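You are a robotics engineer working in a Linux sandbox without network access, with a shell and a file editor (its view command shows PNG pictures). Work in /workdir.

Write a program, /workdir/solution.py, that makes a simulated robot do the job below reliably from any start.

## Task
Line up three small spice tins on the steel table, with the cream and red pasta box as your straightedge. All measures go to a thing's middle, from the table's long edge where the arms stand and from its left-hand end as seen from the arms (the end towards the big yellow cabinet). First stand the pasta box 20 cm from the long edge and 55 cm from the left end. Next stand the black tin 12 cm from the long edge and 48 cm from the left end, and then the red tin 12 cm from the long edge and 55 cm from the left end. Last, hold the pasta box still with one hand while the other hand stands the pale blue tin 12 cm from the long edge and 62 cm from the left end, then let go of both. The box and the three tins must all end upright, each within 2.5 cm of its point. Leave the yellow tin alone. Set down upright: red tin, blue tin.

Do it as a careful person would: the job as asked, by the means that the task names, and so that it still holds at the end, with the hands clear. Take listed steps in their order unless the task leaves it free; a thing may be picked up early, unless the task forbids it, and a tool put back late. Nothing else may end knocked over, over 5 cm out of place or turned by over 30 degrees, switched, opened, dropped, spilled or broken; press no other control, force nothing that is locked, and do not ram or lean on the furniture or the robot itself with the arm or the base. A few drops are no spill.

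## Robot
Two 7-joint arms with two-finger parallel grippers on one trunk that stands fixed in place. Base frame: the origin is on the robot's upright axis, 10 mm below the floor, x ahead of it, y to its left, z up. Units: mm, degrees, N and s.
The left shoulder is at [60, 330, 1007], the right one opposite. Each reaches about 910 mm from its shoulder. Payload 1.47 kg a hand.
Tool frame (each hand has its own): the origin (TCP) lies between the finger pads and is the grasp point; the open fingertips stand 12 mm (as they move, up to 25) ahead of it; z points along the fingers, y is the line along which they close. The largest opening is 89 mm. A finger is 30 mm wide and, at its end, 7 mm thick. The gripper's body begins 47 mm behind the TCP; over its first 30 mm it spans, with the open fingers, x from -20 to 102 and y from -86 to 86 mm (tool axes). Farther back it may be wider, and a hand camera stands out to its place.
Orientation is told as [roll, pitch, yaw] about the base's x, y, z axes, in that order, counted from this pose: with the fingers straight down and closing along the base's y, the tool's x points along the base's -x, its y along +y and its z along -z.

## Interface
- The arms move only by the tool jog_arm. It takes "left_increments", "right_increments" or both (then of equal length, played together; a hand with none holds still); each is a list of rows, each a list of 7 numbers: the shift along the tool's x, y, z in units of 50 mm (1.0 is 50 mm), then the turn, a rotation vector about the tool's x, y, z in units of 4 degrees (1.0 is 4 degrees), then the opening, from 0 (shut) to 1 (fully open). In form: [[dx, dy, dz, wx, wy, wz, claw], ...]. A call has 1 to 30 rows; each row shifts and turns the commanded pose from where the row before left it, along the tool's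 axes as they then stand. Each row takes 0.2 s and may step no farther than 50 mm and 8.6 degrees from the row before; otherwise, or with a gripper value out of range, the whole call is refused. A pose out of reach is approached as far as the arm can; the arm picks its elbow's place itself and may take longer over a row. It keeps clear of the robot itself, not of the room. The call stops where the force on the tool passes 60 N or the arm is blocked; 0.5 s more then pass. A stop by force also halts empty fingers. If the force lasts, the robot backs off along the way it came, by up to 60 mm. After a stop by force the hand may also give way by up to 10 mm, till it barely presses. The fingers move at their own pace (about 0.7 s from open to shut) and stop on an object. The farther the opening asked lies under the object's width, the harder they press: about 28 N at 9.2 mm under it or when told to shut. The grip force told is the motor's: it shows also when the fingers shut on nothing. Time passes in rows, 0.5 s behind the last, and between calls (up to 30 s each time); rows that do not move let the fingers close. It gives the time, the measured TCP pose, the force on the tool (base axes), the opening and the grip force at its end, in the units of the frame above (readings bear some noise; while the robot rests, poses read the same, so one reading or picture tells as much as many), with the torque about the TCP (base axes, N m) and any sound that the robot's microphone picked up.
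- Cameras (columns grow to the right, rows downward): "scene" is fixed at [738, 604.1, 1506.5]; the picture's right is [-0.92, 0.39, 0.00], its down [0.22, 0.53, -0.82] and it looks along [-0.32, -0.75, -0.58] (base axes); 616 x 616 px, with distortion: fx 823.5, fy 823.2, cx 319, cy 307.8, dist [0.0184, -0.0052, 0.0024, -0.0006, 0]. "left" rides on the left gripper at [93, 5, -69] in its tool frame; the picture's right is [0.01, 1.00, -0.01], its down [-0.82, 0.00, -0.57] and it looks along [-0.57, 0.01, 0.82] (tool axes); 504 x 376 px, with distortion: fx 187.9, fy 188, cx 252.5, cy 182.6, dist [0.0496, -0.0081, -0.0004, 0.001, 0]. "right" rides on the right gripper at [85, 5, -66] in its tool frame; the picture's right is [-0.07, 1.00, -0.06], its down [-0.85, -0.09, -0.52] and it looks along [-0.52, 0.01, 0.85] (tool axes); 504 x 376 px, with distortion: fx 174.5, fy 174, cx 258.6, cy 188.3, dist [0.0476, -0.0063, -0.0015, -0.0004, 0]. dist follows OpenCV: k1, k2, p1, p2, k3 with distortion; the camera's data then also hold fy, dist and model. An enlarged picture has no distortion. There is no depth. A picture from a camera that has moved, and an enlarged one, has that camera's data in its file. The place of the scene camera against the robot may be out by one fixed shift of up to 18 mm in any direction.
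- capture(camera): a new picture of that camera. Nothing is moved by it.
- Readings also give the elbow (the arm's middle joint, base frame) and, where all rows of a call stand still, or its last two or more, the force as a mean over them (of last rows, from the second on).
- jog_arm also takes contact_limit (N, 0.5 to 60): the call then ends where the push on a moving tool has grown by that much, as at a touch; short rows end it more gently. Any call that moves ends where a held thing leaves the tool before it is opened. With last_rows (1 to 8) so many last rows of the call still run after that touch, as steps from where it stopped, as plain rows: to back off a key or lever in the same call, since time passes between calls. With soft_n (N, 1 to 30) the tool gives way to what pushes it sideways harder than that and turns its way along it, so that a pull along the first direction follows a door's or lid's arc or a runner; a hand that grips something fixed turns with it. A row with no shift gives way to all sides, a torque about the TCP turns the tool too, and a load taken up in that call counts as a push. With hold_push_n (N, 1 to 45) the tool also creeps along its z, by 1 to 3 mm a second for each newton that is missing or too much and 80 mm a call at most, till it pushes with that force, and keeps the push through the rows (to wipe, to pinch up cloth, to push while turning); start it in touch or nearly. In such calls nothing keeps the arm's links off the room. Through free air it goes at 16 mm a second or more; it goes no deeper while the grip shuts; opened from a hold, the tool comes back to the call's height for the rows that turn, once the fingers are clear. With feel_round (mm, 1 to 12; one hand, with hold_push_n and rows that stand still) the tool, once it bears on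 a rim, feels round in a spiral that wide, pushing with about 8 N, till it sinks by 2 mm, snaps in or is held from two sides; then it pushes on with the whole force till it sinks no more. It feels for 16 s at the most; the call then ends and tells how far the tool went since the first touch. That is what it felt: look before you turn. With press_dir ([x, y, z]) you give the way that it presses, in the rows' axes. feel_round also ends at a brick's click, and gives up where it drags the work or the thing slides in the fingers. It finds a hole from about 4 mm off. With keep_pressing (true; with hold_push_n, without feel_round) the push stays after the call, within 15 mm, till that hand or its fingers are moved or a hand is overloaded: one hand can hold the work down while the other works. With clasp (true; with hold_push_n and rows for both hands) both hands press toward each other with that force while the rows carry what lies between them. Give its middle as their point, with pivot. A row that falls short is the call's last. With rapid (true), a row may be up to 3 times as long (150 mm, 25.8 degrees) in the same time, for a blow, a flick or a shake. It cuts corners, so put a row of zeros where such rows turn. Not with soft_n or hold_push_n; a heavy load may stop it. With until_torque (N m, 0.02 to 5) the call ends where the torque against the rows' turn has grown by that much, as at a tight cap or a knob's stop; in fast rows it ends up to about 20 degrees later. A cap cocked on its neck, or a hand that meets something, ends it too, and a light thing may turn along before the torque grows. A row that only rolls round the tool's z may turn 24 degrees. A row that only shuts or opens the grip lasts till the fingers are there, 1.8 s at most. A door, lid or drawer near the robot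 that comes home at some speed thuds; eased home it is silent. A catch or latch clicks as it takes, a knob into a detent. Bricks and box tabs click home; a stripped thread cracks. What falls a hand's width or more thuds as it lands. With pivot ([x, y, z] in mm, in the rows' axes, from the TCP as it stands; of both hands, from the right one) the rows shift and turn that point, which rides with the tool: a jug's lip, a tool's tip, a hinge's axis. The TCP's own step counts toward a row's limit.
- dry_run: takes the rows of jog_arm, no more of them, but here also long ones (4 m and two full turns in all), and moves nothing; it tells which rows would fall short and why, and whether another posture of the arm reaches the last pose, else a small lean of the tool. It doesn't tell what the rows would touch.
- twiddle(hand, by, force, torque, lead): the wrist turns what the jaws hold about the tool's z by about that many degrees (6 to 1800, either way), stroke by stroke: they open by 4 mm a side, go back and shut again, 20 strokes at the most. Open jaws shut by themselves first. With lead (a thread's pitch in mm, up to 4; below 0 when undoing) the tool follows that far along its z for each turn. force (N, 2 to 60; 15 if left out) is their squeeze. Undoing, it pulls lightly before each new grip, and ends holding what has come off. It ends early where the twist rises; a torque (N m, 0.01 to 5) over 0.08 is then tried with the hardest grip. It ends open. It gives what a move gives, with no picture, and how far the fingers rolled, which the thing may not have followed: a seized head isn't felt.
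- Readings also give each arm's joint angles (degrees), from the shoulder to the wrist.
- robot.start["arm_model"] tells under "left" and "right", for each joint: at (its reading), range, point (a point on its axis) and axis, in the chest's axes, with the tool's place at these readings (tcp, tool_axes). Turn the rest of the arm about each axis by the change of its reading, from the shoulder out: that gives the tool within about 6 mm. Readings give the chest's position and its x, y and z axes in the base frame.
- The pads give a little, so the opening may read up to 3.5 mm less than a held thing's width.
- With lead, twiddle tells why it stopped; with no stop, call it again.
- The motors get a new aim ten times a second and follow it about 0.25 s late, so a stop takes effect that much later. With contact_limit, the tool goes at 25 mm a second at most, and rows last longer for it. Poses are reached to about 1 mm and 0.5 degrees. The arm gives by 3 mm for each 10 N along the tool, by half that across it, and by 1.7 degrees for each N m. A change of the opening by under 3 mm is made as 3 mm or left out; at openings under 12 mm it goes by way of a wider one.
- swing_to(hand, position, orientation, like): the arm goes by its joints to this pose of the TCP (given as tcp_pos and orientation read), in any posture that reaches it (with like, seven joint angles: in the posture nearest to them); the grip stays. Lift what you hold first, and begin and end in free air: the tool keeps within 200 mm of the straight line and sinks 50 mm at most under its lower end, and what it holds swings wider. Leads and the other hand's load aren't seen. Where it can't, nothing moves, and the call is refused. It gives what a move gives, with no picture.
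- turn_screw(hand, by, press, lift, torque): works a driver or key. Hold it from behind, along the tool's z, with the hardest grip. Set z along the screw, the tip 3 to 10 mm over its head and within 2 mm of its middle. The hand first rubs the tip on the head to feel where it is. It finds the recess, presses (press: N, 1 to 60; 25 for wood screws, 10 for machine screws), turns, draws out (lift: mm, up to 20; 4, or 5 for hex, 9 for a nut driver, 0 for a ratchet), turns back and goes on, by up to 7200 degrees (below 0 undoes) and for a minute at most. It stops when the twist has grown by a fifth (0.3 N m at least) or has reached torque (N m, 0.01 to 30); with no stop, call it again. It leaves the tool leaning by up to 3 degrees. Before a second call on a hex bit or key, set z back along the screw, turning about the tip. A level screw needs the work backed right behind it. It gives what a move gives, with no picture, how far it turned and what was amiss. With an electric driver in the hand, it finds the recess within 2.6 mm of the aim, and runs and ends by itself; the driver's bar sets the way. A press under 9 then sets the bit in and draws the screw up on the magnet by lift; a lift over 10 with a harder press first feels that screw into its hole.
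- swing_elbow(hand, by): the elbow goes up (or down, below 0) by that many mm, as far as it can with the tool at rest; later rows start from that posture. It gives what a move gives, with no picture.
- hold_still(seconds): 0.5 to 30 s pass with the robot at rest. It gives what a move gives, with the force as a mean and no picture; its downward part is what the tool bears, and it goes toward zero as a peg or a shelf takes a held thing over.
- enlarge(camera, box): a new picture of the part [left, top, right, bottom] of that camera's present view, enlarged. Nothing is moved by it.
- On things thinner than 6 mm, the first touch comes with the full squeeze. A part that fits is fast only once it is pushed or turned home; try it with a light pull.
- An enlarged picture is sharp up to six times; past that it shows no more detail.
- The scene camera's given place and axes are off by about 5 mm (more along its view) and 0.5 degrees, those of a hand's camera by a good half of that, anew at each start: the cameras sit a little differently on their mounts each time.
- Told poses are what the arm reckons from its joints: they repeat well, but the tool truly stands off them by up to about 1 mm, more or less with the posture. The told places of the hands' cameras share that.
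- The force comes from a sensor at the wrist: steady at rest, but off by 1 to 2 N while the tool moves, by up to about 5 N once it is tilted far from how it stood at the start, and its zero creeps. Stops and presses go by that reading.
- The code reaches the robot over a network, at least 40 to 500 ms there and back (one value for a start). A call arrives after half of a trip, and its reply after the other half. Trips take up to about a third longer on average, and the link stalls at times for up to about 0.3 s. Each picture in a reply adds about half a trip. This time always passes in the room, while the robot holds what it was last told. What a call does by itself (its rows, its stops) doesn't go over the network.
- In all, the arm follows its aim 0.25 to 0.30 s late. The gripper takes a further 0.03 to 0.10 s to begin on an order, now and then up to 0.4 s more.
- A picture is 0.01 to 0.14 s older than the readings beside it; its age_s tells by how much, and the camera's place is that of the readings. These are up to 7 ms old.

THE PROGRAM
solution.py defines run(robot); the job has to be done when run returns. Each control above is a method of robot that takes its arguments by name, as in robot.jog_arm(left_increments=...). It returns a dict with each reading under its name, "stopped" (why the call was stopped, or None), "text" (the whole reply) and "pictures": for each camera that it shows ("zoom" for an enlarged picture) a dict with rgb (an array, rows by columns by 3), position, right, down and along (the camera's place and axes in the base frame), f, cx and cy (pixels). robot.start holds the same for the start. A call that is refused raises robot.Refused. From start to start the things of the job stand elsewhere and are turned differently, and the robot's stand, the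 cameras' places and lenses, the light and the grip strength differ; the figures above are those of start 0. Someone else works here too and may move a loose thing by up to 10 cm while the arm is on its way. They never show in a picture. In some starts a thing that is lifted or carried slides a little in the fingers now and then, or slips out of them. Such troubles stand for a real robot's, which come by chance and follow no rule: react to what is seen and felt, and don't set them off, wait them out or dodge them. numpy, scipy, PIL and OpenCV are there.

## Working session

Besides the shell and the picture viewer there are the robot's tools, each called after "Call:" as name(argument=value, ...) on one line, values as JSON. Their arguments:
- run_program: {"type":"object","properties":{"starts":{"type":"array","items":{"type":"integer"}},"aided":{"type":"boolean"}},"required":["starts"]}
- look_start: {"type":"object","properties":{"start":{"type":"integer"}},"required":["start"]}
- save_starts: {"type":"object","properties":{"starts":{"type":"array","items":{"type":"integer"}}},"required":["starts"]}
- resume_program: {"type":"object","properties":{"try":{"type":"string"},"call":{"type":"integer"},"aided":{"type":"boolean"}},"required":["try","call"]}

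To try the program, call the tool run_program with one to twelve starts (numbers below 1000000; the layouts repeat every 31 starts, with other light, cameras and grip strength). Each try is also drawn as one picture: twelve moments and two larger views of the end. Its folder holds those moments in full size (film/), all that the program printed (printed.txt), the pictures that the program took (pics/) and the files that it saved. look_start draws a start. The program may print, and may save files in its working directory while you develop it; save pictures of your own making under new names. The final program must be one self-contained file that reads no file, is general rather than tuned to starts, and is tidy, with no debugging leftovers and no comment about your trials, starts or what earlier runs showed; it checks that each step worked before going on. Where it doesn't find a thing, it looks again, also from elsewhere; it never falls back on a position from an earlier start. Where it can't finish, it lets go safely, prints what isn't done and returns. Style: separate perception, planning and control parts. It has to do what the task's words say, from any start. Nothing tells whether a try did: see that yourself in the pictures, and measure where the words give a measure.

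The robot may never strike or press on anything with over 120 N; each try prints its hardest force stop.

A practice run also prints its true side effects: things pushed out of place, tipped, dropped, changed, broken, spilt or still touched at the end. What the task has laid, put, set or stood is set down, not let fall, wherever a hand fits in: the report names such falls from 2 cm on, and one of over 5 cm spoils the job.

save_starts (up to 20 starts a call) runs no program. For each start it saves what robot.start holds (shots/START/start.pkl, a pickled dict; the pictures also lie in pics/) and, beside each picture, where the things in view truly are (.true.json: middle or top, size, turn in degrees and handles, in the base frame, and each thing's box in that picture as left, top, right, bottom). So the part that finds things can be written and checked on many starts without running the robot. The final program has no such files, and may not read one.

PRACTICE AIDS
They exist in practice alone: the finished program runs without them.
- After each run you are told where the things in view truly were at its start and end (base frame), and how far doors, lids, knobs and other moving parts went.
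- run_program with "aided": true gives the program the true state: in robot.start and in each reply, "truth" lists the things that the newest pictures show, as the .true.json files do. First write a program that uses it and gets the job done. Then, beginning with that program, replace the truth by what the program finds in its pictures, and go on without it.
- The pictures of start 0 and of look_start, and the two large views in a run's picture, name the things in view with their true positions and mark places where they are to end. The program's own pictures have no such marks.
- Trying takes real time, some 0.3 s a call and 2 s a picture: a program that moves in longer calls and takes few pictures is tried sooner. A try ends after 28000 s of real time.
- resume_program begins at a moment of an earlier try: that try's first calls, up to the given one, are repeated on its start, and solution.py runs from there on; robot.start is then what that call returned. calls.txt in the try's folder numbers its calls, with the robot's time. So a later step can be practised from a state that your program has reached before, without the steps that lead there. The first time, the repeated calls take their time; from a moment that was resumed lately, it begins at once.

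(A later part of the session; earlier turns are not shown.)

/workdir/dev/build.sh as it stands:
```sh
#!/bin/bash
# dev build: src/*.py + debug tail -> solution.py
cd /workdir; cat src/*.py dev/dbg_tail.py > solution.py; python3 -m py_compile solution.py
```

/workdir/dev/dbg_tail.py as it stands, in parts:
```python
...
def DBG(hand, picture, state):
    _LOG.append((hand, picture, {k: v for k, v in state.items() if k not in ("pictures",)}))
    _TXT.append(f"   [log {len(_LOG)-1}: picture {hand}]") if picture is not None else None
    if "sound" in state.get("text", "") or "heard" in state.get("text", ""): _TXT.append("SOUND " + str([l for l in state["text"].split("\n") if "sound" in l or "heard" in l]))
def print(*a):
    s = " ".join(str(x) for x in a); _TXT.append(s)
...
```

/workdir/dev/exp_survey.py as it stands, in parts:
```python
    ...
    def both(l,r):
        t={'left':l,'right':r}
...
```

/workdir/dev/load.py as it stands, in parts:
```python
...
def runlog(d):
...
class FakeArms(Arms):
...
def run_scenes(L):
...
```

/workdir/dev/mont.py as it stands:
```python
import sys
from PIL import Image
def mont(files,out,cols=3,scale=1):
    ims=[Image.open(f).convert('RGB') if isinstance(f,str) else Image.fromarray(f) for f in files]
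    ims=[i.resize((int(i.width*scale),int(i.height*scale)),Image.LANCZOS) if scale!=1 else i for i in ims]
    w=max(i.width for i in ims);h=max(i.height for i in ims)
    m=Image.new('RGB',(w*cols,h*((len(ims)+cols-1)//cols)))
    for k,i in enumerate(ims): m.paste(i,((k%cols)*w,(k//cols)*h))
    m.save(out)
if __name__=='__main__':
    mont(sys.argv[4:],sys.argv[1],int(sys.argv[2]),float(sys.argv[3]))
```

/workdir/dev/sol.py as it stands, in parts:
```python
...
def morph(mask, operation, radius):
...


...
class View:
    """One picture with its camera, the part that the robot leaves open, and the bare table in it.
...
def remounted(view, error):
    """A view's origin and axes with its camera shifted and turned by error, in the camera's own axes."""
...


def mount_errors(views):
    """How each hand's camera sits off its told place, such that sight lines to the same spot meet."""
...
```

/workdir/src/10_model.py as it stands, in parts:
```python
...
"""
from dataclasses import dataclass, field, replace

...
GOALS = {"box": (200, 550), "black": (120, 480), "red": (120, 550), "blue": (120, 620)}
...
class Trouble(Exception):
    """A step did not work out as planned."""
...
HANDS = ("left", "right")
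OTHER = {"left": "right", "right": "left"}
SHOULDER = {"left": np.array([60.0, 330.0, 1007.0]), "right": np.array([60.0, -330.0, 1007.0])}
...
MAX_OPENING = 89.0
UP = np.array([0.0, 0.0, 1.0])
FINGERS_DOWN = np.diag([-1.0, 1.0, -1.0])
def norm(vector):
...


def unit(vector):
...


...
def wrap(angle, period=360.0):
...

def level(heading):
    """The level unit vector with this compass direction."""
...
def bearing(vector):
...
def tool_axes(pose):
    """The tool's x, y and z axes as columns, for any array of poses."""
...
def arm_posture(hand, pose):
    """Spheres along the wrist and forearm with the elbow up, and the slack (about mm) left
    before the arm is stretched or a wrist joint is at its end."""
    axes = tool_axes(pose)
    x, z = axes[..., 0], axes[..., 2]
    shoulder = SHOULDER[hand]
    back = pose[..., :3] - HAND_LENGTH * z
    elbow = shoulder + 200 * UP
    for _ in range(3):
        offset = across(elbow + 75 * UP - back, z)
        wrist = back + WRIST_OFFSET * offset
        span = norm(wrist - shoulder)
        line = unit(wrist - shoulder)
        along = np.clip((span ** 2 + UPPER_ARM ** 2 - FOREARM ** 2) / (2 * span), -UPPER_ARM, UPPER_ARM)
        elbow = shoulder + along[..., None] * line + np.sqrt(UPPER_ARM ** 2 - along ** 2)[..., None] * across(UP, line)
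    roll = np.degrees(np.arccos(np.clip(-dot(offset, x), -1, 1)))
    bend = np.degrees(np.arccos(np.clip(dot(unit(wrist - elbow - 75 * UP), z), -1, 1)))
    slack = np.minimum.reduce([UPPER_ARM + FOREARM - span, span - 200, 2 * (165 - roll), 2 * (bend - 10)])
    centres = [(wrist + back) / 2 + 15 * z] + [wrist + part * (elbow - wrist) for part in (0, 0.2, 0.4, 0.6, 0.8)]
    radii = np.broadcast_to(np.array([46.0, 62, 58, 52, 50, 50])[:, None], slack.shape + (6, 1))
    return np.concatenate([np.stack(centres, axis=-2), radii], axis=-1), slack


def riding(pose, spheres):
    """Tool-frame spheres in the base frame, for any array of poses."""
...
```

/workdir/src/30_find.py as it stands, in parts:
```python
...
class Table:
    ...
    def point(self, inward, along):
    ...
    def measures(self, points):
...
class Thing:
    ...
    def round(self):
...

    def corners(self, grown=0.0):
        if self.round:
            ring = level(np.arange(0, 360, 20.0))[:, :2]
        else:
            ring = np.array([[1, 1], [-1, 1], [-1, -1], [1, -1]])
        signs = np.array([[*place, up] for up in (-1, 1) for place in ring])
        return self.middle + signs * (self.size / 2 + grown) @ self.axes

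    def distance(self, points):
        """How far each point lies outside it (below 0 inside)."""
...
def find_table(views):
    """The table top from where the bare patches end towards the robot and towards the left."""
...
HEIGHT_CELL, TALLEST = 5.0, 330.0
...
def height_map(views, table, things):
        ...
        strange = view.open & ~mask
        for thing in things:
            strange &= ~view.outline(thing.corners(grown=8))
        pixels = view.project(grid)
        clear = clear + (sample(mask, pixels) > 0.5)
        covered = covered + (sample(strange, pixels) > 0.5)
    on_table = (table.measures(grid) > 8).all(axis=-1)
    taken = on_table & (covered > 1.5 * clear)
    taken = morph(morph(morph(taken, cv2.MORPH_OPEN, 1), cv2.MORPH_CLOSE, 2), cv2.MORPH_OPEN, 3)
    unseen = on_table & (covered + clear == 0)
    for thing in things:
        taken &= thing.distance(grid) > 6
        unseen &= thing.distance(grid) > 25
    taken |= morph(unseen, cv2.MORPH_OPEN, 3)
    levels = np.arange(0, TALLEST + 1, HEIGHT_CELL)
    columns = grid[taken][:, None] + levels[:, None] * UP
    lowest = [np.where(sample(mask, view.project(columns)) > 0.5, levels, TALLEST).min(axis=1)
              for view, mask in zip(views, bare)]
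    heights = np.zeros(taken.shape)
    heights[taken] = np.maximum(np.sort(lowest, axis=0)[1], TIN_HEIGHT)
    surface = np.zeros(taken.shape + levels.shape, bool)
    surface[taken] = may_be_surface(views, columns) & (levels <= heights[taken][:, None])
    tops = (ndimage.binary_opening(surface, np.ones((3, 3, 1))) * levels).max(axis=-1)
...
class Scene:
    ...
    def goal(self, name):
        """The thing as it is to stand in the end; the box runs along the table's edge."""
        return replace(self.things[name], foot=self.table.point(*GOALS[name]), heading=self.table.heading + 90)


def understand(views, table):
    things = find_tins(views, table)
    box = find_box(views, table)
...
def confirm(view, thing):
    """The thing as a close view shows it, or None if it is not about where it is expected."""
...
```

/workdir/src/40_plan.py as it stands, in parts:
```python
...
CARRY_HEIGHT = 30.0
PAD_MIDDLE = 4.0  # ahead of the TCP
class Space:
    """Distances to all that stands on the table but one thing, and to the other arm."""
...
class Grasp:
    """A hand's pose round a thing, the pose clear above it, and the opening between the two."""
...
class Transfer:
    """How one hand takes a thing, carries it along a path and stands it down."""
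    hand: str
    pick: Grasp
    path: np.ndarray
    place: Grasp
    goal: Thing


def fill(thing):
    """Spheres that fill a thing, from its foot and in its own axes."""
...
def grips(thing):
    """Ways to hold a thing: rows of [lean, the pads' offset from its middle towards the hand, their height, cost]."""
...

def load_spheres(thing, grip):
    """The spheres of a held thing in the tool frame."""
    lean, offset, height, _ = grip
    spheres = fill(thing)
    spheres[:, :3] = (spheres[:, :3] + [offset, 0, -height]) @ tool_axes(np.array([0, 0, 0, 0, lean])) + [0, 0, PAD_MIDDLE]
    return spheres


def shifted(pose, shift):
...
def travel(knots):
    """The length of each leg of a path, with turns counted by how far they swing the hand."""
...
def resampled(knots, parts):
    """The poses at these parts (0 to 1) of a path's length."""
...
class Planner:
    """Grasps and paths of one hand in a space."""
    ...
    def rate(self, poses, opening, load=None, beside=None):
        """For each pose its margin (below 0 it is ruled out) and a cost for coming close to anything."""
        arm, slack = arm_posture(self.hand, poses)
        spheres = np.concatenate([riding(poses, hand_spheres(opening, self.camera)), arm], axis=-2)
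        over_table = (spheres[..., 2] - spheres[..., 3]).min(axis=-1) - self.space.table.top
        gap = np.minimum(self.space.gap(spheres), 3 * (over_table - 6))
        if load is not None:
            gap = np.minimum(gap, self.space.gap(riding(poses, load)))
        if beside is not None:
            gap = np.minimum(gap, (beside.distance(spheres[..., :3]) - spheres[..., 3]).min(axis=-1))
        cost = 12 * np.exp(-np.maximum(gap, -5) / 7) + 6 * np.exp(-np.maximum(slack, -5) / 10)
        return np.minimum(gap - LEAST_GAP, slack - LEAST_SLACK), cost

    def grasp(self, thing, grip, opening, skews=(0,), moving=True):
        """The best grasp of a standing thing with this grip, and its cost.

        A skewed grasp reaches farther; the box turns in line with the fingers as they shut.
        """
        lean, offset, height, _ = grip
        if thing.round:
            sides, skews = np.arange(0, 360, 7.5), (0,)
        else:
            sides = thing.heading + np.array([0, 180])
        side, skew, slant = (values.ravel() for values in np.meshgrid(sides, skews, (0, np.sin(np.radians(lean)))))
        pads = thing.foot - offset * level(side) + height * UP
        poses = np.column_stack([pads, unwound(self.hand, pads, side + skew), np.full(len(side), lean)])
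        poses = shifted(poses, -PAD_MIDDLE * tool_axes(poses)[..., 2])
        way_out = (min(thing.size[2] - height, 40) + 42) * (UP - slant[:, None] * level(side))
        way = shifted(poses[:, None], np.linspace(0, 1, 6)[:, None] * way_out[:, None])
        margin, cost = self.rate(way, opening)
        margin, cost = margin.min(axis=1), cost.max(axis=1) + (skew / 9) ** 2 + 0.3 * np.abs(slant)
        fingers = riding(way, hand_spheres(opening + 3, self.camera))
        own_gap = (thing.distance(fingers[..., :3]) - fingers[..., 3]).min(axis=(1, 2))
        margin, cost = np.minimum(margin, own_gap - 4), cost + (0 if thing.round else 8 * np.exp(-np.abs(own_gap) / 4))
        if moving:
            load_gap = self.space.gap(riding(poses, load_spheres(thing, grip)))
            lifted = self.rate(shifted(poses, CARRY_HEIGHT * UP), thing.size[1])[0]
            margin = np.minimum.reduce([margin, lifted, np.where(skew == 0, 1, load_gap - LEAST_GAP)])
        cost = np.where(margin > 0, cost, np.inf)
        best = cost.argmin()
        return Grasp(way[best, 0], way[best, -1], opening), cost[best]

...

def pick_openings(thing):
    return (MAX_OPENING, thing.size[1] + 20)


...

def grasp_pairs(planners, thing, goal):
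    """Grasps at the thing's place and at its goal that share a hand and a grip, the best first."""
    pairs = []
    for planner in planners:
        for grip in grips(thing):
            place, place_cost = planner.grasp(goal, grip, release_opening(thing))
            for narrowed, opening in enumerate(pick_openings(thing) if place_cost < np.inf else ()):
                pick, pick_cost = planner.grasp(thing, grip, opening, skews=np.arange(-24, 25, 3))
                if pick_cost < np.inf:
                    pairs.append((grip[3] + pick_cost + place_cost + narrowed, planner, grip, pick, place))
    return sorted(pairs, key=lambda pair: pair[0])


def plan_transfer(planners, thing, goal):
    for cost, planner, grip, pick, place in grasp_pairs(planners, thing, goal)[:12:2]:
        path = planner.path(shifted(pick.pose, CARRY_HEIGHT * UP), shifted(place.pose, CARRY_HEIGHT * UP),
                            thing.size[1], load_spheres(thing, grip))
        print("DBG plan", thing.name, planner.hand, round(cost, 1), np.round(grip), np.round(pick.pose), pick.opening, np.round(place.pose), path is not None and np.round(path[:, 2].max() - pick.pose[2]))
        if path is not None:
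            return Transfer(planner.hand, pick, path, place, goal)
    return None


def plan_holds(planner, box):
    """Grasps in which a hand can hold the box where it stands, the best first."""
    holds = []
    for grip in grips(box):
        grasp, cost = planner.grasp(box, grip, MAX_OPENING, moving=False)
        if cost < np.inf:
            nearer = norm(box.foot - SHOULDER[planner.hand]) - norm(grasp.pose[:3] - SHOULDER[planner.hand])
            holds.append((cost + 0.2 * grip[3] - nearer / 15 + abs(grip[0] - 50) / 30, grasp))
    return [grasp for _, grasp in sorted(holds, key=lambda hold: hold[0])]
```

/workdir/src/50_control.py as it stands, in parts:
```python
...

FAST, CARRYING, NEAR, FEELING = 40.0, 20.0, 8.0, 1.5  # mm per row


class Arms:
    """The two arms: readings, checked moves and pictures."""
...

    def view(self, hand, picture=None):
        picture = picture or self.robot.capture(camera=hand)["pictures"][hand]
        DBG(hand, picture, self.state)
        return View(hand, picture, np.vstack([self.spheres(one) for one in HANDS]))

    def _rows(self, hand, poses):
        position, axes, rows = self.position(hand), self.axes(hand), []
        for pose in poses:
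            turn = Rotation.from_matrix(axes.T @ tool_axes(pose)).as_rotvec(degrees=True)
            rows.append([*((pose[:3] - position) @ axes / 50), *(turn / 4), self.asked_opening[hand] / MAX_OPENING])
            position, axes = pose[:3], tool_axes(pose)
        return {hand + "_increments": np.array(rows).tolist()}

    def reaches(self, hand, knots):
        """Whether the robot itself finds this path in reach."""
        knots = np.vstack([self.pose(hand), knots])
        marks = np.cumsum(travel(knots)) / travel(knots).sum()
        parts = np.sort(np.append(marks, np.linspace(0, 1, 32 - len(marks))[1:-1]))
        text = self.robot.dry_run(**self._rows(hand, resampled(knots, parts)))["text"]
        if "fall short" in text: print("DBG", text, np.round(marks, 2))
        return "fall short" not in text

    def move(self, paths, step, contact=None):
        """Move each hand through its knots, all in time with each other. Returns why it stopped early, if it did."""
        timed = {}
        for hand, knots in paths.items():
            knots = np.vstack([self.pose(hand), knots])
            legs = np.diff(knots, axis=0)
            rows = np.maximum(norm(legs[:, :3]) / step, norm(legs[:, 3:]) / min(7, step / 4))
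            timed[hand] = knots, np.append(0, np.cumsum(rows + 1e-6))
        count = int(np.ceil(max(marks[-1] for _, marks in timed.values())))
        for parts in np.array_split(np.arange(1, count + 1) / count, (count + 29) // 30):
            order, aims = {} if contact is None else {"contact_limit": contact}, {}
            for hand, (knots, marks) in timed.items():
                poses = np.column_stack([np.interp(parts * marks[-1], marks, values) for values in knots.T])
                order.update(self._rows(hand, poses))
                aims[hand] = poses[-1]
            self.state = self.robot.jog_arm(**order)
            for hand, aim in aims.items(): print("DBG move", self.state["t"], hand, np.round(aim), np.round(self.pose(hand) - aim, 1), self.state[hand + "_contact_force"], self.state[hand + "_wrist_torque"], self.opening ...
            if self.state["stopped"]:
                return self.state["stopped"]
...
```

```bash
cd /workdir && python3 - <<'EOF'
import re
def sub(f,a,b):
    s=open(f).read(); assert s.count(a)==1,(f,a,s.count(a)); open(f,'w').write(s.replace(a,b))
f='src/30_find.py'
sub(f,"""    taken = morph(morph(morph(taken, cv2.MORPH_OPEN, 1), cv2.MORPH_CLOSE, 2), cv2.MORPH_OPEN, 3)
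""","""    taken = morph(morph(taken, cv2.MORPH_OPEN, 1), cv2.MORPH_CLOSE, 2)
""")
sub(f,"""    taken |= morph(unseen, cv2.MORPH_OPEN, 3)
""","""    taken = morph(taken, cv2.MORPH_OPEN, 3) | morph(unseen, cv2.MORPH_OPEN, 3)
""")
sub(f,'''        return replace(self.things[name], foot=self.table.point(*GOALS[name]), heading=self.table.heading + 90)
''','''        return replace(self.things[name], foot=self.table.point(*GOALS[name]), heading=self.table.heading + 90)

    def in_place(self, name, distance, turn):
        return name in self.things and self.things[name].near(self.goal(name), distance, turn)
''')
sub(f,'''    def corners(self, grown=0.0):''','''    def near(self, other, distance, turn):
        return norm(self.foot - other.foot) < distance and (self.round or abs(wrap(self.heading - other.heading, 180)) < turn)

    def corners(self, grown=0.0):''')
sub('src/10_model.py',"import dataclass, field, replace","import dataclass, replace")
f='src/40_plan.py'
sub(f,'''            gap = np.minimum(gap, self.space.gap(riding(poses, load)))
''','''            carried = riding(poses, load)
            inside_edges = self.space.table.measures(carried[..., :3]).min(axis=(-1, -2))
            gap = np.minimum.reduce([gap, self.space.gap(carried), inside_edges - 20])
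''')
sub(f,"def grasp(self, thing, grip, opening, skews=(0,), moving=True):","def grasp(self, thing, grip, opening, skews=(0,), moving=True, heading=0.0):")
sub(f,'''        """The best grasp of a standing thing with this grip, and its cost.

        A skewed grasp reaches farther; the box turns in line with the fingers as they shut.
''','''        """The best grasp of a standing thing with this grip, and its cost.

        Grasps near the given heading are preferred. One that is skewed against the box reaches farther.
''')
sub(f,"margin, cost = margin.min(axis=1), cost.max(axis=1) + (skew / 9) ** 2 + 0.3 * np.abs(slant)",
"""margin = margin.min(axis=1)
        cost = cost.max(axis=1) + np.abs(skew) / 4 + 0.3 * np.abs(slant) + np.abs(poses[:, 3] - heading) / 300""")
s=open(f).read(); s=s[:s.index('def pick_openings')]+'''def grasp_pairs(planners, thing, goal):
    """Grasps at the thing's place and at its goal that share a hand and a grip, the best first."""
    width, pairs = thing.size[1], []
    for planner in planners:
        for grip in grips(thing):
            place, place_cost = planner.grasp(goal, grip, width + 8 if thing.round else MAX_OPENING)
            for narrowed, opening in enumerate((MAX_OPENING, width + 20, width + 12) if place_cost < np.inf else ()):
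                pick, pick_cost = planner.grasp(thing, grip, opening, np.arange(-24, 25, 3), heading=place.pose[3])
                if pick_cost < np.inf:
                    pairs.append((grip[3] + pick_cost + place_cost + narrowed ** 2, planner, grip, pick, place))
    return sorted(pairs, key=lambda pair: pair[0])


def plan_transfers(planners, thing, goal):
    """Ways to move a thing to a goal, the best first."""
    pairs = grasp_pairs(planners, thing, goal)
    for cost, planner, grip, pick, place in (pairs[k * k] for k in range(8) if k * k < len(pairs)):
        # A box taken askew may stay so or turn in line with the fingers: there has to be room for both.
        skew = 0 if thing.round else wrap(thing.heading - pick.pose[3], 180)
        load = np.vstack([load_spheres(thing, grip, turn) for turn in {0, round(skew)}])
        path = planner.path(shifted(pick.pose, CARRY_HEIGHT * UP), shifted(place.pose, CARRY_HEIGHT * UP), thing.size[1], load)
        print("DBG plan", thing.name, planner.hand, round(cost, 1), np.round(grip), np.round(pick.pose), round(pick.opening), np.round(place.pose), "skew", round(skew), "rise", path is not None and np.round(path[:, 2].max() - pick.pose[2]))
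        if path is not None:
            yield Transfer(planner.hand, pick, path, place, goal)


def plan_holds(planner, box):
    """Grasps in which a hand can hold the box where it stands, the best first."""
    holds = []
    for grip in grips(box):
        grasp, cost = planner.grasp(box, grip, MAX_OPENING, moving=False)
        if cost < np.inf:
            nearer = norm(box.foot - SHOULDER[planner.hand]) - norm(grasp.pose[:3] - SHOULDER[planner.hand])
            holds.append((cost + 0.2 * grip[3] - nearer / 15 + abs(grip[0] - 50) / 30, grasp))
    return [grasp for _, grasp in sorted(holds, key=lambda hold: hold[0])]


def goal_choices(scene, name):
    """A thing's goal, then places a little off it in case the fingers have no room there."""
    goal = scene.goal(name)
    return [goal] + [replace(goal, foot=goal.foot + 8 * level(scene.table.heading + way)) for way in (225, 135, 0)]


def spare_places(scene, thing, blocked):
    """A few roomy places for a thing, away from the blocked thing and from the goals, the nearest first."""
    points = scene.table.point(*np.mgrid[80:330:35, 100:950:35].reshape(2, -1))
    radius = thing.size[0] / 2
    room = Space(scene, thing.name, []).gap(np.insert(points + 30 * UP, 3, 0, axis=1)[:, None])
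    keep_off = [blocked.foot] + [scene.table.point(*goal) for goal in GOALS.values()]
    points = points[(room > radius + 35) & (norm(points[:, None] - keep_off).min(axis=1) > radius + 110)]
    nearest = points[np.argsort(norm(points - thing.foot) + norm(points))][:9:3]
    return [replace(thing, foot=foot, heading=scene.table.heading + 90) for foot in nearest]
'''
open(f,'w').write(s)
sub(f,'''def load_spheres(thing, grip):
    """The spheres of a held thing in the tool frame."""
    lean, offset, height, _ = grip
    spheres = fill(thing)
    spheres[:, :3] = (spheres[:, :3] + [offset, 0, -height]) @ tool_axes(np.array([0, 0, 0, 0, lean])) + [0, 0, PAD_MIDDLE]''',
'''def load_spheres(thing, grip, turn=0):
    """The spheres of a held thing in the tool frame, with the thing turned against the hand's heading."""
    lean, offset, height, _ = grip
    spheres = fill(thing)
    spheres[:, :3] = (spheres[:, :3] + [offset, 0, -height]) @ tool_axes(np.array([0, 0, 0, -turn, lean])) + [0, 0, PAD_MIDDLE]''')
sub(f,'''    place: Grasp
    goal: Thing
''','''    place: Grasp
    goal: Thing
    hold: Grasp = None  # how the other hand holds the box meanwhile, if it does
''')

f='src/50_control.py'
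s=open(f).read(); s=s[:s.index('    def view(self')]+'''    def view(self, hand, picture=None):
        picture = picture or self._call("capture", camera=hand)["pictures"][hand]
        DBG(hand, picture, self.state)
        return View(hand, picture, np.vstack([self.spheres(one) for one in HANDS]))

    def _call(self, control, **arguments):
        try:
            return getattr(self.robot, control)(**arguments)
        except self.robot.Refused as refusal:
            raise Trouble(f"{control} was refused: {refusal}") from refusal

    def _rows(self, hand, poses):
        position, axes, rows = self.position(hand), self.axes(hand), []
        for pose in poses:
            turn = Rotation.from_matrix(axes.T @ tool_axes(pose)).as_rotvec(degrees=True)
            rows.append([*((pose[:3] - position) @ axes / 50), *(turn / 4), self.asked_opening[hand] / MAX_OPENING])
            position, axes = pose[:3], tool_axes(pose)
        return {hand + "_increments": np.array(rows).tolist()}

    def reaches(self, hand, knots):
        """Whether the robot itself finds this path in reach."""
        knots = np.vstack([self.pose(hand), knots])
        marks = np.cumsum(travel(knots)) / travel(knots).sum()
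        parts = np.sort(np.append(marks, np.linspace(0, 1, MOST_ROWS + 2 - len(marks))[1:-1]))
        text = self._call("dry_run", **self._rows(hand, resampled(knots, parts)))["text"]
        if "fall short" in text: print("DBG dry", text[:400].replace("\\n", " "), [int(np.searchsorted(parts, m)) + 1 for m in marks])
        return "fall short" not in text

    def move(self, paths, step, contact=None):
        """Move each hand through its knots, all in time with each other. Returns why it stopped early, if it did."""
        timed = {}
        for hand, knots in paths.items():
            knots = np.vstack([self.pose(hand), knots])
            legs = np.diff(knots, axis=0)
            rows = np.maximum(norm(legs[:, :3]) / step, norm(legs[:, 3:]) / min(7, step / 4))
            timed[hand] = knots, np.append(0, np.cumsum(rows + 1e-6))
        count = int(np.ceil(max(marks[-1] for _, marks in timed.values())))
        # The last row stands still, so that the arm has settled when it is read.
        for parts in np.array_split(np.append(np.arange(1, count + 1) / count, 1), count // MOST_ROWS + 1):
            order, aims = {} if contact is None else {"contact_limit": contact}, {}
            for hand, (knots, marks) in timed.items():
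                poses = np.column_stack([np.interp(parts * marks[-1], marks, values) for values in knots.T])
                order.update(self._rows(hand, poses))
                aims[hand] = poses[-1]
            self.state = self._call("jog_arm", **order)
            for hand, aim in aims.items(): print("DBG move" + "2" * (len(aims) > 1), self.state["t"], hand, np.round(aim), np.round(self.pose(hand) - aim, 1), self.state[hand + "_contact_force"], self.opening(hand), self.state[hand + "_grasp_force"], np.round(self.state[hand + "_joint angles"]).astype(int), self.state["stopped"] or ""); DBG(hand, None, self.state)
            if self.state["stopped"]:
                return self.state["stopped"]
            for hand, aim in aims.items():
                if travel(np.array([aim, self.pose(hand)]))[0] > 10:
                    return f"the {hand} hand fell short"
                if contact is None:
                    self._keep_elbow_up(hand)
        return None

    def go(self, paths, step, contact=None):
        """A move that has to run to its end."""
        stopped = self.move(paths, step, contact)
        if stopped:
            raise Trouble(stopped)

    def _keep_elbow_up(self, hand):
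        sunk = arm_posture(hand, self.pose(hand))[0][-1, 2] - self.state[hand + "_elbow"][2]
        if sunk > 30:
            try:
                self.state = self._call("swing_elbow", hand=hand, by=float(sunk))
            except Trouble as trouble:
                print("DBG", trouble)
            print("DBG elbow", hand, round(sunk), round(arm_posture(hand, self.pose(hand))[0][-1, 2] - self.state[hand + "_elbow"][2]), self.state["stopped"] or "")

    def set_fingers(self, hand, opening):
        self.asked_opening[hand] = float(np.clip(opening, 0, MAX_OPENING))
        row = [0.0] * 6 + [self.asked_opening[hand] / MAX_OPENING]
        self.state = self._call("jog_arm", **{hand + "_increments": [row, row]})
        print("DBG fingers", self.state["t"], hand, round(opening, 1), self.opening(hand), self.state[hand + "_grasp_force"], self.state[hand + "_contact_force"], self.state[hand + "_wrist_torque"], self.state["stopped"] or "")

    def holds(self, hand):
        """Whether the fingers have stopped on something short of the opening asked."""
        return self.opening(hand) > self.asked_opening[hand] + 4 and self.state[hand + "_grasp_force"] > 5


'''
s=s.replace("# mm per row\n","# mm per row\nMOST_ROWS = 30\n")
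open(f,'w').write(s)
f='src/10_model.py'
sub(f,"for part in (0, 0.2, 0.4, 0.6, 0.8)]","for part in np.linspace(0, 1, 6)]")
sub(f,"[46.0, 62, 58, 52, 50, 50]","[46.0, 62, 58, 52, 50, 50, 50]")
sub(f,"Spheres along the wrist and forearm with the elbow up","Spheres from the wrist to the elbow with the elbow up")
EOF
cat > src/60_task.py <<'EOF'
# =====================================================================================
# The task
# =====================================================================================

# Poses above everything on the table from which the hand cameras look it over.
STATIONS = {
    "left": np.array([[360, 150, 1400, 10, 42], [560, 70, 1330, -15, 35], [720, 280, 1290, -10, 40],
                      [540, 530, 1315, -35, 35], [360, 490, 1400, -20, 42]], float),
    "right": np.array([[360, -490, 1400, 20, 42], [540, -530, 1315, 35, 35], [720, -300, 1290, 10, 40],
                       [580, -80, 1330, 20, 35], [360, -150, 1400, -10, 42]], float),
}
# Shifts of all stations, for looking again from elsewhere.
OTHER_SIGHTS = np.array([[0, 0, 0, 0, 0], [-50, 45, -10, -8, -4], [-50, -45, -10, 8, -4], [-20, 0, -15, 0, -10]], float)
REST = {"left": np.array([400, 470, 1340, 0, 35.0]), "right": np.array([400, -470, 1340, 0, 35.0])}
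LABELS = {"box": "pasta box", "black": "black tin", "red": "red tin", "blue": "pale blue tin"}
WELL_PLACED, STILL_PLACED = (14, 7), (18, 25)  # mm and degrees off the goal
SQUEEZE = 12.0  # how far under a thing's width the fingers are told to shut
MOST_ROUNDS = 24


class Job:
    """Looks the table over, does the first step that is not done, and looks again."""

    def __init__(self, robot):
        self.arms = Arms(robot)
        self.first_views = [self.arms.view(hand, robot.start["pictures"][hand]) for hand in HANDS]
        self.mounts = self.table = self.scene = None
        self.stood, self.done = set(), set()  # set down at the goal; seen to stand there
        self.blocked_grasps, self.missed = [], []

    def work(self):
        self.raise_hands()
        sight = 0
        for _ in range(MOST_ROUNDS):
            try:
                self.rest()
                self.survey(OTHER_SIGHTS[sight % len(OTHER_SIGHTS)])
                if not self.left_to_do():
                    return
                sight += 1
                plan = self.plan(self.left_to_do()[0])
                sight = 0
                self.carry_out(plan)
            except Trouble as trouble:
                print("Looking again:", trouble)
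        self.rest()

    def left_to_do(self):
        return [name for name in GOALS if name not in self.done]

    # Looking

    def look(self, hand):
        return self.corrected(self.arms.view(hand))

    def corrected(self, view):
        view.origin, view.axes = remounted(view, self.mounts[view.hand])
        return view

    def survey(self, shift):
        views = []
        for stations in zip(*(STATIONS[hand] + shift for hand in HANDS)):
            self.arms.move(dict(zip(HANDS, stations)), FAST)
            views += [self.arms.view(hand) for hand in HANDS]
        self.arms.go(REST, FAST)
        self.mounts = self.mounts or mount_errors(self.first_views + views)
        views = [self.corrected(view) for view in views]
        self.table = self.table or find_table(views)
        if self.table is None:
            raise Trouble("the table's edges were not found")
        self.scene = understand(views, self.table)
        self.done = {name for name in self.stood
                     if self.scene.in_place(name, *(STILL_PLACED if name in self.done else WELL_PLACED))}
        print("DBG scene", np.round(self.table.corner, 1), round(self.table.heading, 2), *[f"{n} {np.round(t.foot[:2])}" + ("" if t.round else f" {np.round(t.size)} {t.heading:.0f}") for n, t in self.scene.things.items()], "done", self.done)
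        DBG("scene", None, dict(table=vars(self.table), things={n: vars(t) for n, t in self.scene.things.items()}, heights=self.scene.heights, mounts=self.mounts, cams=self.arms.camera))

    def look_closely(self, hand, thing):
        """How far a thing stands off its known place. If it is gone, only a new survey can overrule that."""
        seen = confirm(self.look(hand), thing)
        if seen and seen.near(thing, 12, 7):
            return seen.foot - thing.foot
        if any(thing.near(earlier, 6, 4) for earlier in self.missed):
            return np.zeros(3)
        self.missed.append(thing)
        raise Trouble(f"the {LABELS[thing.name]} is not where it was")

    # Choosing

    def planner(self, hand, without=None, other_pose=None):
        other_arm = self.arms.spheres(OTHER[hand], other_pose)
        return Planner(hand, self.arms.camera[hand], Space(self.scene, without, other_arm))

    def one_handed(self, goal):
        planners = [self.planner(hand, goal.name) for hand in HANDS]
        return plan_transfers(planners, self.scene.things[goal.name], goal)

    def with_box_held(self, goal):
        thing = self.scene.things[goal.name]
        for hand in sorted(HANDS, key=lambda hand: norm(thing.foot + goal.foot - 2 * SHOULDER[hand])):
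            for hold in plan_holds(self.planner(OTHER[hand], "box"), self.scene.things["box"])[:40:10]:
                if self.in_reach(OTHER[hand], hold):
                    for plan in plan_transfers([self.planner(hand, goal.name, hold.pose)], thing, goal):
                        yield replace(plan, hold=hold)

    def choices(self, name):
        """Transfers to the goal; failing those, ones that clear the way or bring the thing to a better place."""
        things = self.scene.things
        for goal in goal_choices(self.scene, name):
            yield from self.with_box_held(goal) if name == "blue" else self.one_handed(goal)
        ends = (things[name], self.scene.goal(name))
        in_the_way = [things[other] for other in self.left_to_do()[1:]
                      if other in things and min(end.distance(things[other].middle) for end in ends) < 70]
        for thing in in_the_way + [things[name]]:
            for place in spare_places(self.scene, thing, things[name]):
                yield from self.one_handed(place)

    def in_reach(self, hand, grasp, *further):
        way = self.planner(hand).path(self.arms.pose(hand), grasp.above, grasp.opening)
        return way is not None and self.arms.reaches(hand, np.vstack([way[1:], grasp.pose, *further]))

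    def plan(self, name):
        if name not in self.scene.things:
            raise Trouble(f"the {LABELS[name]} was not found")
        for plan in self.choices(name):
            blocked = any(travel(np.array([pose, plan.pick.pose]))[0] < 20 for pose in self.blocked_grasps)
            if not blocked and self.in_reach(plan.hand, plan.pick, plan.path, plan.place.pose, plan.place.above):
                return plan
        raise Trouble(f"no way was found to move the {LABELS[name]}")

    # Moving

    def raise_hands(self):
        """From the start pose: up first, then round to face the table."""
        paths = {}
        for hand in HANDS:
            pose = self.arms.pose(hand)
            outward = (pose[:3] - SHOULDER[hand]) * [1, 1, 0]
            pose[:3] = SHOULDER[hand] + unit(outward) * min(norm(outward), 400) + 280 * UP
            paths[hand] = [pose, [*pose[:3], 0, 35]]
        self.arms.move(paths, FAST)

    def travel_to(self, hand, pose, opening):
        path = self.planner(hand).path(self.arms.pose(hand), pose, opening)
        if path is None:
            raise Trouble(f"no clear way for the {hand} hand")
        self.arms.asked_opening[hand] = opening
        self.arms.go({hand: path}, FAST)

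    def rest(self):
        """Take the hands that are down among the things up to their rest, the higher one first."""
        for hand in sorted(HANDS, key=lambda hand: -self.arms.position(hand)[2]):
            if self.scene and self.arms.position(hand)[2] < self.table.top + TALLEST + 30:
                self.travel_to(hand, REST[hand], self.arms.asked_opening[hand])
            self.arms.asked_opening[hand] = MAX_OPENING

    def take(self, hand, name, grasp):
        """Shut the hand on a thing. Returns the grasp as it was made."""
        arms, thing = self.arms, self.scene.things[name]
        self.travel_to(hand, grasp.above, grasp.opening)
        shift = self.look_closely(hand, thing)
        grasp = Grasp(shifted(grasp.pose, shift), shifted(grasp.above, shift), grasp.opening)
        if arms.move({hand: [grasp.above, grasp.pose]}, NEAR, contact=7):
            self.blocked_grasps.append(grasp.pose)
            arms.go({hand: grasp.above}, NEAR)
            raise Trouble(f"the hand did not get round the {LABELS[name]}")
        arms.set_fingers(hand, thing.size[1] - SQUEEZE)
        if not arms.holds(hand):
            self.let_go(hand, grasp)
            raise Trouble(f"the fingers missed the {LABELS[name]}")
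        return grasp

    def let_go(self, hand, grasp):
        self.arms.set_fingers(hand, grasp.opening)
        self.arms.go({hand: shifted(self.arms.pose(hand), grasp.above[:3] - grasp.pose[:3])}, NEAR)

    def set_down(self, hand, grasp):
        """Lower what the hand holds till the table takes it, and let go."""
        self.arms.move({hand: shifted(grasp.pose, -8 * UP)}, FEELING, contact=5)
        self.let_go(hand, grasp)

    def transfer(self, plan):
        arms, hand, name = self.arms, plan.hand, plan.goal.name
        pick = self.take(hand, name, plan.pick)
        stopped = arms.move({hand: plan.path[0]}, NEAR) or arms.move({hand: plan.path}, CARRYING)
        arms.view(hand)  # DBG
        if not arms.holds(hand):
            self.let_go(hand, plan.place)
            raise Trouble(f"the {LABELS[name]} slipped out of the fingers")
        if stopped:
            way = resampled(plan.path, np.linspace(0, 1, 30))
            arms.move({hand: way[norm(way[:, :3] - arms.position(hand)).argmin()::-1]}, CARRYING)
            self.set_down(hand, pick)
            raise Trouble(stopped)
        self.set_down(hand, plan.place)
        self.scene.things[name] = plan.goal
        self.stood.add(name)

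    def carry_out(self, plan):
        self.stood.discard(plan.goal.name)
        if plan.hold is None:
            return self.transfer(plan)
        hold = self.take(OTHER[plan.hand], "box", plan.hold)
        try:
            self.transfer(plan)
        finally:
            self.let_go(OTHER[plan.hand], hold)


def run(robot):
    job = Job(robot)
    try:
        job.work()
    except Trouble as trouble:
        print("Stopped:", trouble)
    for name in job.left_to_do():
        print(f"Not done: the {LABELS[name]} was not seen standing at its place.")
EOF
bash dev/build.sh && echo ok
```

```text
ok
```

Call:
run_program(starts=[0,2,14])

```text
start 0: the program crashed; ended at 0 s after 0 calls; force stops 0; side effects: none; picture: runs/007_start0/film.png
truly, at the start (base frame, mm): pasta box middle [617.0, 168.0, 1008.0], turned 87.0 degrees; sorting table edge top [563.0, -302.0, 910.0], turned 87.0 degrees; pepper tin middle [545.0, 215.0, 941.0], turned 106.0 degrees; chilli powder tin middle [505.0, 84.0, 941.0], turned 77.0 degrees; aniseed tin middle [513.0, -307.0, 941.0], turned -78.0 degrees; passata bottle middle [502.0, -458.0, 1020.0], turned -123.0 degrees
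truly, at the end (base frame, mm): pasta box middle [617.0, 168.0, 1008.0], turned 87.0 degrees; sorting table edge top [563.0, -302.0, 910.0], turned 87.0 degrees; pepper tin middle [545.0, 215.0, 941.0], turned 106.0 degrees; chilli powder tin middle [505.0, 84.0, 941.0], turned 77.0 degrees; aniseed tin middle [513.0, -307.0, 941.0], turned -78.0 degrees; passata bottle middle [502.0, -458.0, 1020.0], turned -123.0 degrees
Traceback (most recent call last):
  File "solution.py", line 1234, in run
    try: _run(robot)
         ~~~~^^^^^^^
  File "solution.py", line 1213, in run
    job = Job(robot)
  File "solution.py", line 1029, in __init__
    self.first_views = [self.arms.view(hand, robot.start["pictures"][hand]) for hand in HANDS]
                        ~~~~~~~~~~~~~~^^^^^^^^^^^^^^^^^^^^^^^^^^^^^^^^^^^^^
  File "solution.py", line 926, in view
    return View(hand, picture, np.vstack([self.spheres(one) for one in HANDS]))
                                          ~~~~~~~~~~~~^^^^^
  File "solution.py", line 921, in spheres
    return np.vstack([riding(pose, hand_spheres(self.opening(hand), self.camera[hand])), arm_posture(hand, pose)[0]])
                                                                                         ~~~~~~~~~~~^^^^^^^^^^^^
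  File "solution.py", line 125, in arm_posture
    radii = np.broadcast_to(np.array([46.0, 62, 58, 52, 50, 50, 50])[:, None], slack.shape + (6, 1))
ValueError: operands could not be broadcast together with remapped shapes [original->remapped]: (7,1)  and requested shape (6,1)

start 2: the program crashed; ended at 0 s after 0 calls; force stops 0; side effects: none; picture: runs/007_start2/film.png
truly, at the start (base frame, mm): pasta box middle [619.0, 158.0, 990.0], turned 88.0 degrees; sorting table edge top [563.0, -242.0, 900.0], turned 88.0 degrees; pepper tin middle [513.0, 203.0, 931.0], turned 35.0 degrees; chilli powder tin middle [485.0, 118.0, 931.0], turned -79.0 degrees; aniseed tin middle [501.0, -313.0, 931.0], turned -74.0 degrees; passata bottle middle [542.0, 399.0, 1010.0], turned 160.0 degrees; vinegar bottle middle [606.0, -437.0, 1020.0], turned 38.0 degrees
truly, at the end (base frame, mm): pasta box middle [619.0, 158.0, 990.0], turned 88.0 degrees; sorting table edge top [563.0, -242.0, 900.0], turned 88.0 degrees; pepper tin middle [513.0, 203.0, 931.0], turned 35.0 degrees; chilli powder tin middle [485.0, 118.0, 931.0], turned -79.0 degrees; aniseed tin middle [501.0, -313.0, 931.0], turned -74.0 degrees; passata bottle middle [542.0, 399.0, 1010.0], turned 160.0 degrees; vinegar bottle middle [606.0, -437.0, 1020.0], turned 38.0 degrees
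Traceback (most recent call last):
  File "solution.py", line 1234, in run
    try: _run(robot)
         ~~~~^^^^^^^
  File "solution.py", line 1213, in run
    job = Job(robot)
  File "solution.py", line 1029, in __init__
    self.first_views = [self.arms.view(hand, robot.start["pictures"][hand]) for hand in HANDS]
                        ~~~~~~~~~~~~~~^^^^^^^^^^^^^^^^^^^^^^^^^^^^^^^^^^^^^
  File "solution.py", line 926, in view
    return View(hand, picture, np.vstack([self.spheres(one) for one in HANDS]))
                                          ~~~~~~~~~~~~^^^^^
  File "solution.py", line 921, in spheres
    return np.vstack([riding(pose, hand_spheres(self.opening(hand), self.camera[hand])), arm_posture(hand, pose)[0]])
                                                                                         ~~~~~~~~~~~^^^^^^^^^^^^
  File "solution.py", line 125, in arm_posture
    radii = np.broadcast_to(np.array([46.0, 62, 58, 52, 50, 50, 50])[:, None], slack.shape + (6, 1))
ValueError: operands could not be broadcast together with remapped shapes [original->remapped]: (7,1)  and requested shape (6,1)

start 14: the program crashed; ended at 0 s after 0 calls; force stops 0; side effects: none; picture: runs/007_start14/film.png
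truly, at the start (base frame, mm): pasta box middle [684.0, 156.0, 987.0], turned 90.0 degrees; sorting table edge top [568.0, -238.0, 897.0], turned 90.0 degrees; pepper tin middle [601.0, 144.0, 928.0], turned -80.0 degrees; chilli powder tin middle [531.0, 121.0, 928.0], turned 90.0 degrees; aniseed tin middle [594.0, -306.0, 928.0], turned -71.0 degrees
truly, at the end (base frame, mm): pasta box middle [684.0, 156.0, 987.0], turned 90.0 degrees; sorting table edge top [568.0, -238.0, 897.0], turned 90.0 degrees; pepper tin middle [601.0, 144.0, 928.0], turned -80.0 degrees; chilli powder tin middle [531.0, 121.0, 928.0], turned 90.0 degrees; aniseed tin middle [594.0, -306.0, 928.0], turned -71.0 degrees
Traceback (most recent call last):
  File "solution.py", line 1234, in run
    try: _run(robot)
         ~~~~^^^^^^^
  File "solution.py", line 1213, in run
    job = Job(robot)
  File "solution.py", line 1029, in __init__
    self.first_views = [self.arms.view(hand, robot.start["pictures"][hand]) for hand in HANDS]
                        ~~~~~~~~~~~~~~^^^^^^^^^^^^^^^^^^^^^^^^^^^^^^^^^^^^^
  File "solution.py", line 926, in view
    return View(hand, picture, np.vstack([self.spheres(one) for one in HANDS]))
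                                          ~~~~~~~~~~~~^^^^^
  File "solution.py", line 921, in spheres
    return np.vstack([riding(pose, hand_spheres(self.opening(hand), self.camera[hand])), arm_posture(hand, pose)[0]])
                                                                                         ~~~~~~~~~~~^^^^^^^^^^^^
  File "solution.py", line 125, in arm_posture
    radii = np.broadcast_to(np.array([46.0, 62, 58, 52, 50, 50, 50])[:, None], slack.shape + (6, 1))
ValueError: operands could not be broadcast together with remapped shapes [original->remapped]: (7,1)  and requested shape (6,1)
```

```bash
cd /workdir && sed -i 's/slack.shape + (6, 1))/slack.shape + (7, 1))/' src/10_model.py && cat > dev/mock.py <<'EOF'
"""Offline smoke test: kinematic robot + scene from a run log. usage: mock.py run_dir [scene index]"""
import sys,copy; sys.path.insert(0,'/workdir/dev')
from load import *
class Mock:
    class Refused(Exception): pass
    def __init__(s,L,k=0):
        s.scene=copy.deepcopy(run_scenes(L)[k][0]); s.pics={h:[p for hh,p,_ in L if hh==h and p is not None] for h in HANDS}
        s.st=dict(L[0][2]); s.st['stopped']=None; s.start=dict(s.st,pictures={h:s.pics[h][0] for h in HANDS}); s.held={}; s.n={h:0 for h in HANDS}
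    def capture(s,camera):
        s.n[camera]+=1; return dict(s.st,pictures={camera:s.pics[camera][1+(s.n[camera]-1)%5]})
    def dry_run(s,**k):
        assert all(len(v)<=30 for v in k.values()); return dict(text='every row is in reach')
    def swing_elbow(s,hand,by): return dict(s.st)
    def hold_still(s,seconds): return dict(s.st)
    def jog_arm(s,contact_limit=None,**k):
        a=FakeArms(None); a.state=s.st
        for key,rows in k.items():
            h=key.split('_')[0]; p,A=a.position(h),a.axes(h); assert 1<=len(rows)<=30
            for r in rows:
                r=np.array(r); assert norm(r[:3])<=1 and norm(r[3:6])*4<=8.6 and 0<=r[6]<=1,r
                p=p+A@r[:3]*50; A=A@Rotation.from_rotvec(r[3:6]*4,degrees=True).as_matrix()
            s.st[h+'_tcp_pos']=p; s.st[h+'_orientation']=Rotation.from_matrix(A@FINGERS_DOWN).as_euler('xyz',degrees=True); s.st[h+'_elbow']=[0,0,1400]
            w=r[6]*89; f=0
            for n,t in s.scene.things.items():
                if h not in s.held and t.distance(p)<0 and w<t.size[1]: s.held[h]=(n,(t.foot-p)@A,level(t.heading)@A)
            if h in s.held:
                n,o,d=s.held[h]; t=s.scene.things[n]; t.foot=np.append((p+A@o)[:2],s.scene.table.top); t.heading=float(bearing(A@d))
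                if w<t.size[1]: w,f=t.size[1],28
                else: del s.held[h]
            s.st[h+'_width']=w; s.st[h+'_grasp_force']=f
        s.st['t']=round(s.st['t']+len(rows)*.2+.8,1)
        return dict(s.st)
if __name__=='__main__':
    import builtins
    sol.print=lambda *a: None if str(a[0]).startswith(('DBG move','DBG fingers')) else builtins.print(*a)
    m=Mock(runlog(sys.argv[1]),int(sys.argv[2]) if sys.argv[2:] else 0); real=sol.understand; first=[]
    def und(views,table,*a):
        if not first: first.append(real(views,table,*a))
        return copy.deepcopy(m.scene)
    sol.understand=und; sol.confirm=lambda v,t:t
    t0=time.time(); sol.run(m); print('robot time',m.st['t'],'cpu',round(time.time()-t0))
EOF
python3 dev/mock.py 006_start0 | cut -c1-200; bash dev/build.sh
```

```text
DBG scene [472.5 403.8 907.4] -3.08 red [505.  84.] yellow [761. -84.] blue [ 514. -311.] black [545. 216.] box [618. 165.] [135.  59. 195.] 87 done set()
DBG plan box left 4.9 [ 78.  37. 140.   4.] [ 620.  206. 1048.  -93.   78.] 89 [ 645. -115. 1048.  -93.   78.] skew 0 rise 30.0
DBG scene [472.5 403.8 907.4] -3.08 red [505.  84.] yellow [761. -84.] blue [ 514. -311.] black [545. 216.] box [ 643. -156.] [135.  59. 195.] 87 done {'box'}
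DBG plan black right 1.0 [50.  0. 40.  1.] [541. 216. 950.  -8.  50.] 89 [564. -81. 950. -15.  50.] skew 0 rise 30.0
DBG scene [472.5 403.8 907.4] -3.08 red [505.  84.] yellow [761. -84.] blue [ 514. -311.] black [567. -82.] box [ 643. -156.] [135.  59. 195.] 87 done {'black', 'box'}
DBG plan red right 5.6 [-20.   0.  40.   1.] [ 505.   82.  951. -105.  -20.] 89 [ 562. -153.  951. -135.  -20.] skew 0 rise 40.0
DBG scene [472.5 403.8 907.4] -3.08 red [ 563. -152.] yellow [761. -84.] blue [ 514. -311.] black [567. -82.] box [ 643. -156.] [135.  59. 195.] 87 done {'red', 'black', 'box'}
DBG plan blue right 3.2 [-10.   0.  40.   1.] [ 514. -312.  952. -135.  -10.] 89 [ 559. -222.  952. -127.  -10.] skew 0 rise 30.0
DBG scene [472.5 403.8 907.4] -3.08 red [ 563. -152.] yellow [761. -84.] blue [ 559. -222.] black [567. -82.] box [ 643. -156.] [135.  59. 195.] 87 done {'red', 'black', 'box', 'blue'}
robot time 218.8 cpu 35
```

Call:
run_program(starts=[0,2,14])

```text
start 0: the program ran to its end; ended at 352 s after 173 calls; force stops 0; side effects: none; picture: runs/008_start0/film.png
truly, at the start (base frame, mm): pasta box middle [617.0, 168.0, 1008.0], turned 87.0 degrees; sorting table edge top [563.0, -302.0, 910.0], turned 87.0 degrees; pepper tin middle [545.0, 215.0, 941.0], turned 106.0 degrees; chilli powder tin middle [505.0, 84.0, 941.0], turned 77.0 degrees; aniseed tin middle [513.0, -307.0, 941.0], turned -78.0 degrees; passata bottle middle [502.0, -458.0, 1020.0], turned -123.0 degrees
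truly, at the end (base frame, mm): pasta box middle [642.0, -155.0, 1008.0], turned 87.0 degrees; sorting table edge top [563.0, -302.0, 910.0], turned 87.0 degrees; pepper tin middle [567.0, -80.0, 941.0], turned 97.0 degrees; chilli powder tin middle [563.0, -151.0, 941.0], turned 35.0 degrees; aniseed tin middle [561.0, -220.0, 941.0], turned -79.0 degrees; passata bottle middle [502.0, -458.0, 1020.0], turned -123.0 degrees
Looking again: the red tin is not where it was

start 2: the program ran to its end; ended at 699 s after 458 calls; force stops 0; side effects: pepe tipped; picture: runs/008_start2/film.png
truly, at the start (base frame, mm): pasta box middle [619.0, 158.0, 990.0], turned 88.0 degrees; sorting table edge top [563.0, -242.0, 900.0], turned 88.0 degrees; pepper tin middle [513.0, 203.0, 931.0], turned 35.0 degrees; chilli powder tin middle [485.0, 118.0, 931.0], turned -79.0 degrees; aniseed tin middle [501.0, -313.0, 931.0], turned -74.0 degrees; passata bottle middle [542.0, 399.0, 1010.0], turned 160.0 degrees; vinegar bottle middle [606.0, -437.0, 1020.0], turned 38.0 degrees
truly, at the end (base frame, mm): pasta box middle [640.0, -95.0, 990.0], turned 88.0 degrees; sorting table edge top [563.0, -242.0, 900.0], turned 88.0 degrees; pepper tin middle [638.0, 217.0, 925.0], turned 153.0 degrees; chilli powder tin middle [485.0, 118.0, 931.0], turned -79.0 degrees; aniseed tin middle [501.0, -313.0, 931.0], turned -74.0 degrees; passata bottle middle [542.0, 399.0, 1010.0], turned 160.0 degrees; vinegar bottle middle [606.0, -437.0, 1020.0], turned 38.0 degrees; plum tomato middle [536.0, -596.0, 935.0], turned 130.0 degrees
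Looking again: the black tin slipped out of the fingers
Looking again: the black tin was not found
Looking again: the black tin was not found
Looking again: the black tin was not found
Looking again: the black tin was not found
Looking again: the black tin was not found
Looking again: the black tin was not found
Looking again: the black tin was not found
Looking again: the black tin was not found
Looking again: the black tin was not found
Looking again: the black tin was not found
Looking again: the black tin was not found
Looking again: the black tin was not found
Looking again: the black tin was not found
Looking again: the black tin was not found
Looking again: the black tin was not found
Looking again: the black tin was not found
Looking again: the black tin was not found
Looking again: the black tin was not found
Looking again: the black tin was not found
Looking again: the black tin was not found
Looking again: the black tin was not found
Looking again: the black tin was not found
Not done: the black tin was not seen standing at its place.
Not done: the red tin was not seen standing at its place.
Not done: the pale blue tin was not seen standing at its place.

start 14: the program ran to its end; ended at 303 s after 148 calls; force stops 0; side effects: none; picture: runs/008_start14/film.png
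truly, at the start (base frame, mm): pasta box middle [684.0, 156.0, 987.0], turned 90.0 degrees; sorting table edge top [568.0, -238.0, 897.0], turned 90.0 degrees; pepper tin middle [601.0, 144.0, 928.0], turned -80.0 degrees; chilli powder tin middle [531.0, 121.0, 928.0], turned 90.0 degrees; aniseed tin middle [594.0, -306.0, 928.0], turned -71.0 degrees
truly, at the end (base frame, mm): pasta box middle [641.0, -86.0, 987.0], turned 90.0 degrees; sorting table edge top [568.0, -238.0, 897.0], turned 90.0 degrees; pepper tin middle [559.0, -20.0, 928.0], turned -80.0 degrees; chilli powder tin middle [561.0, -91.0, 928.0], turned 60.0 degrees; aniseed tin middle [561.0, -157.0, 928.0], turned -71.0 degrees
```

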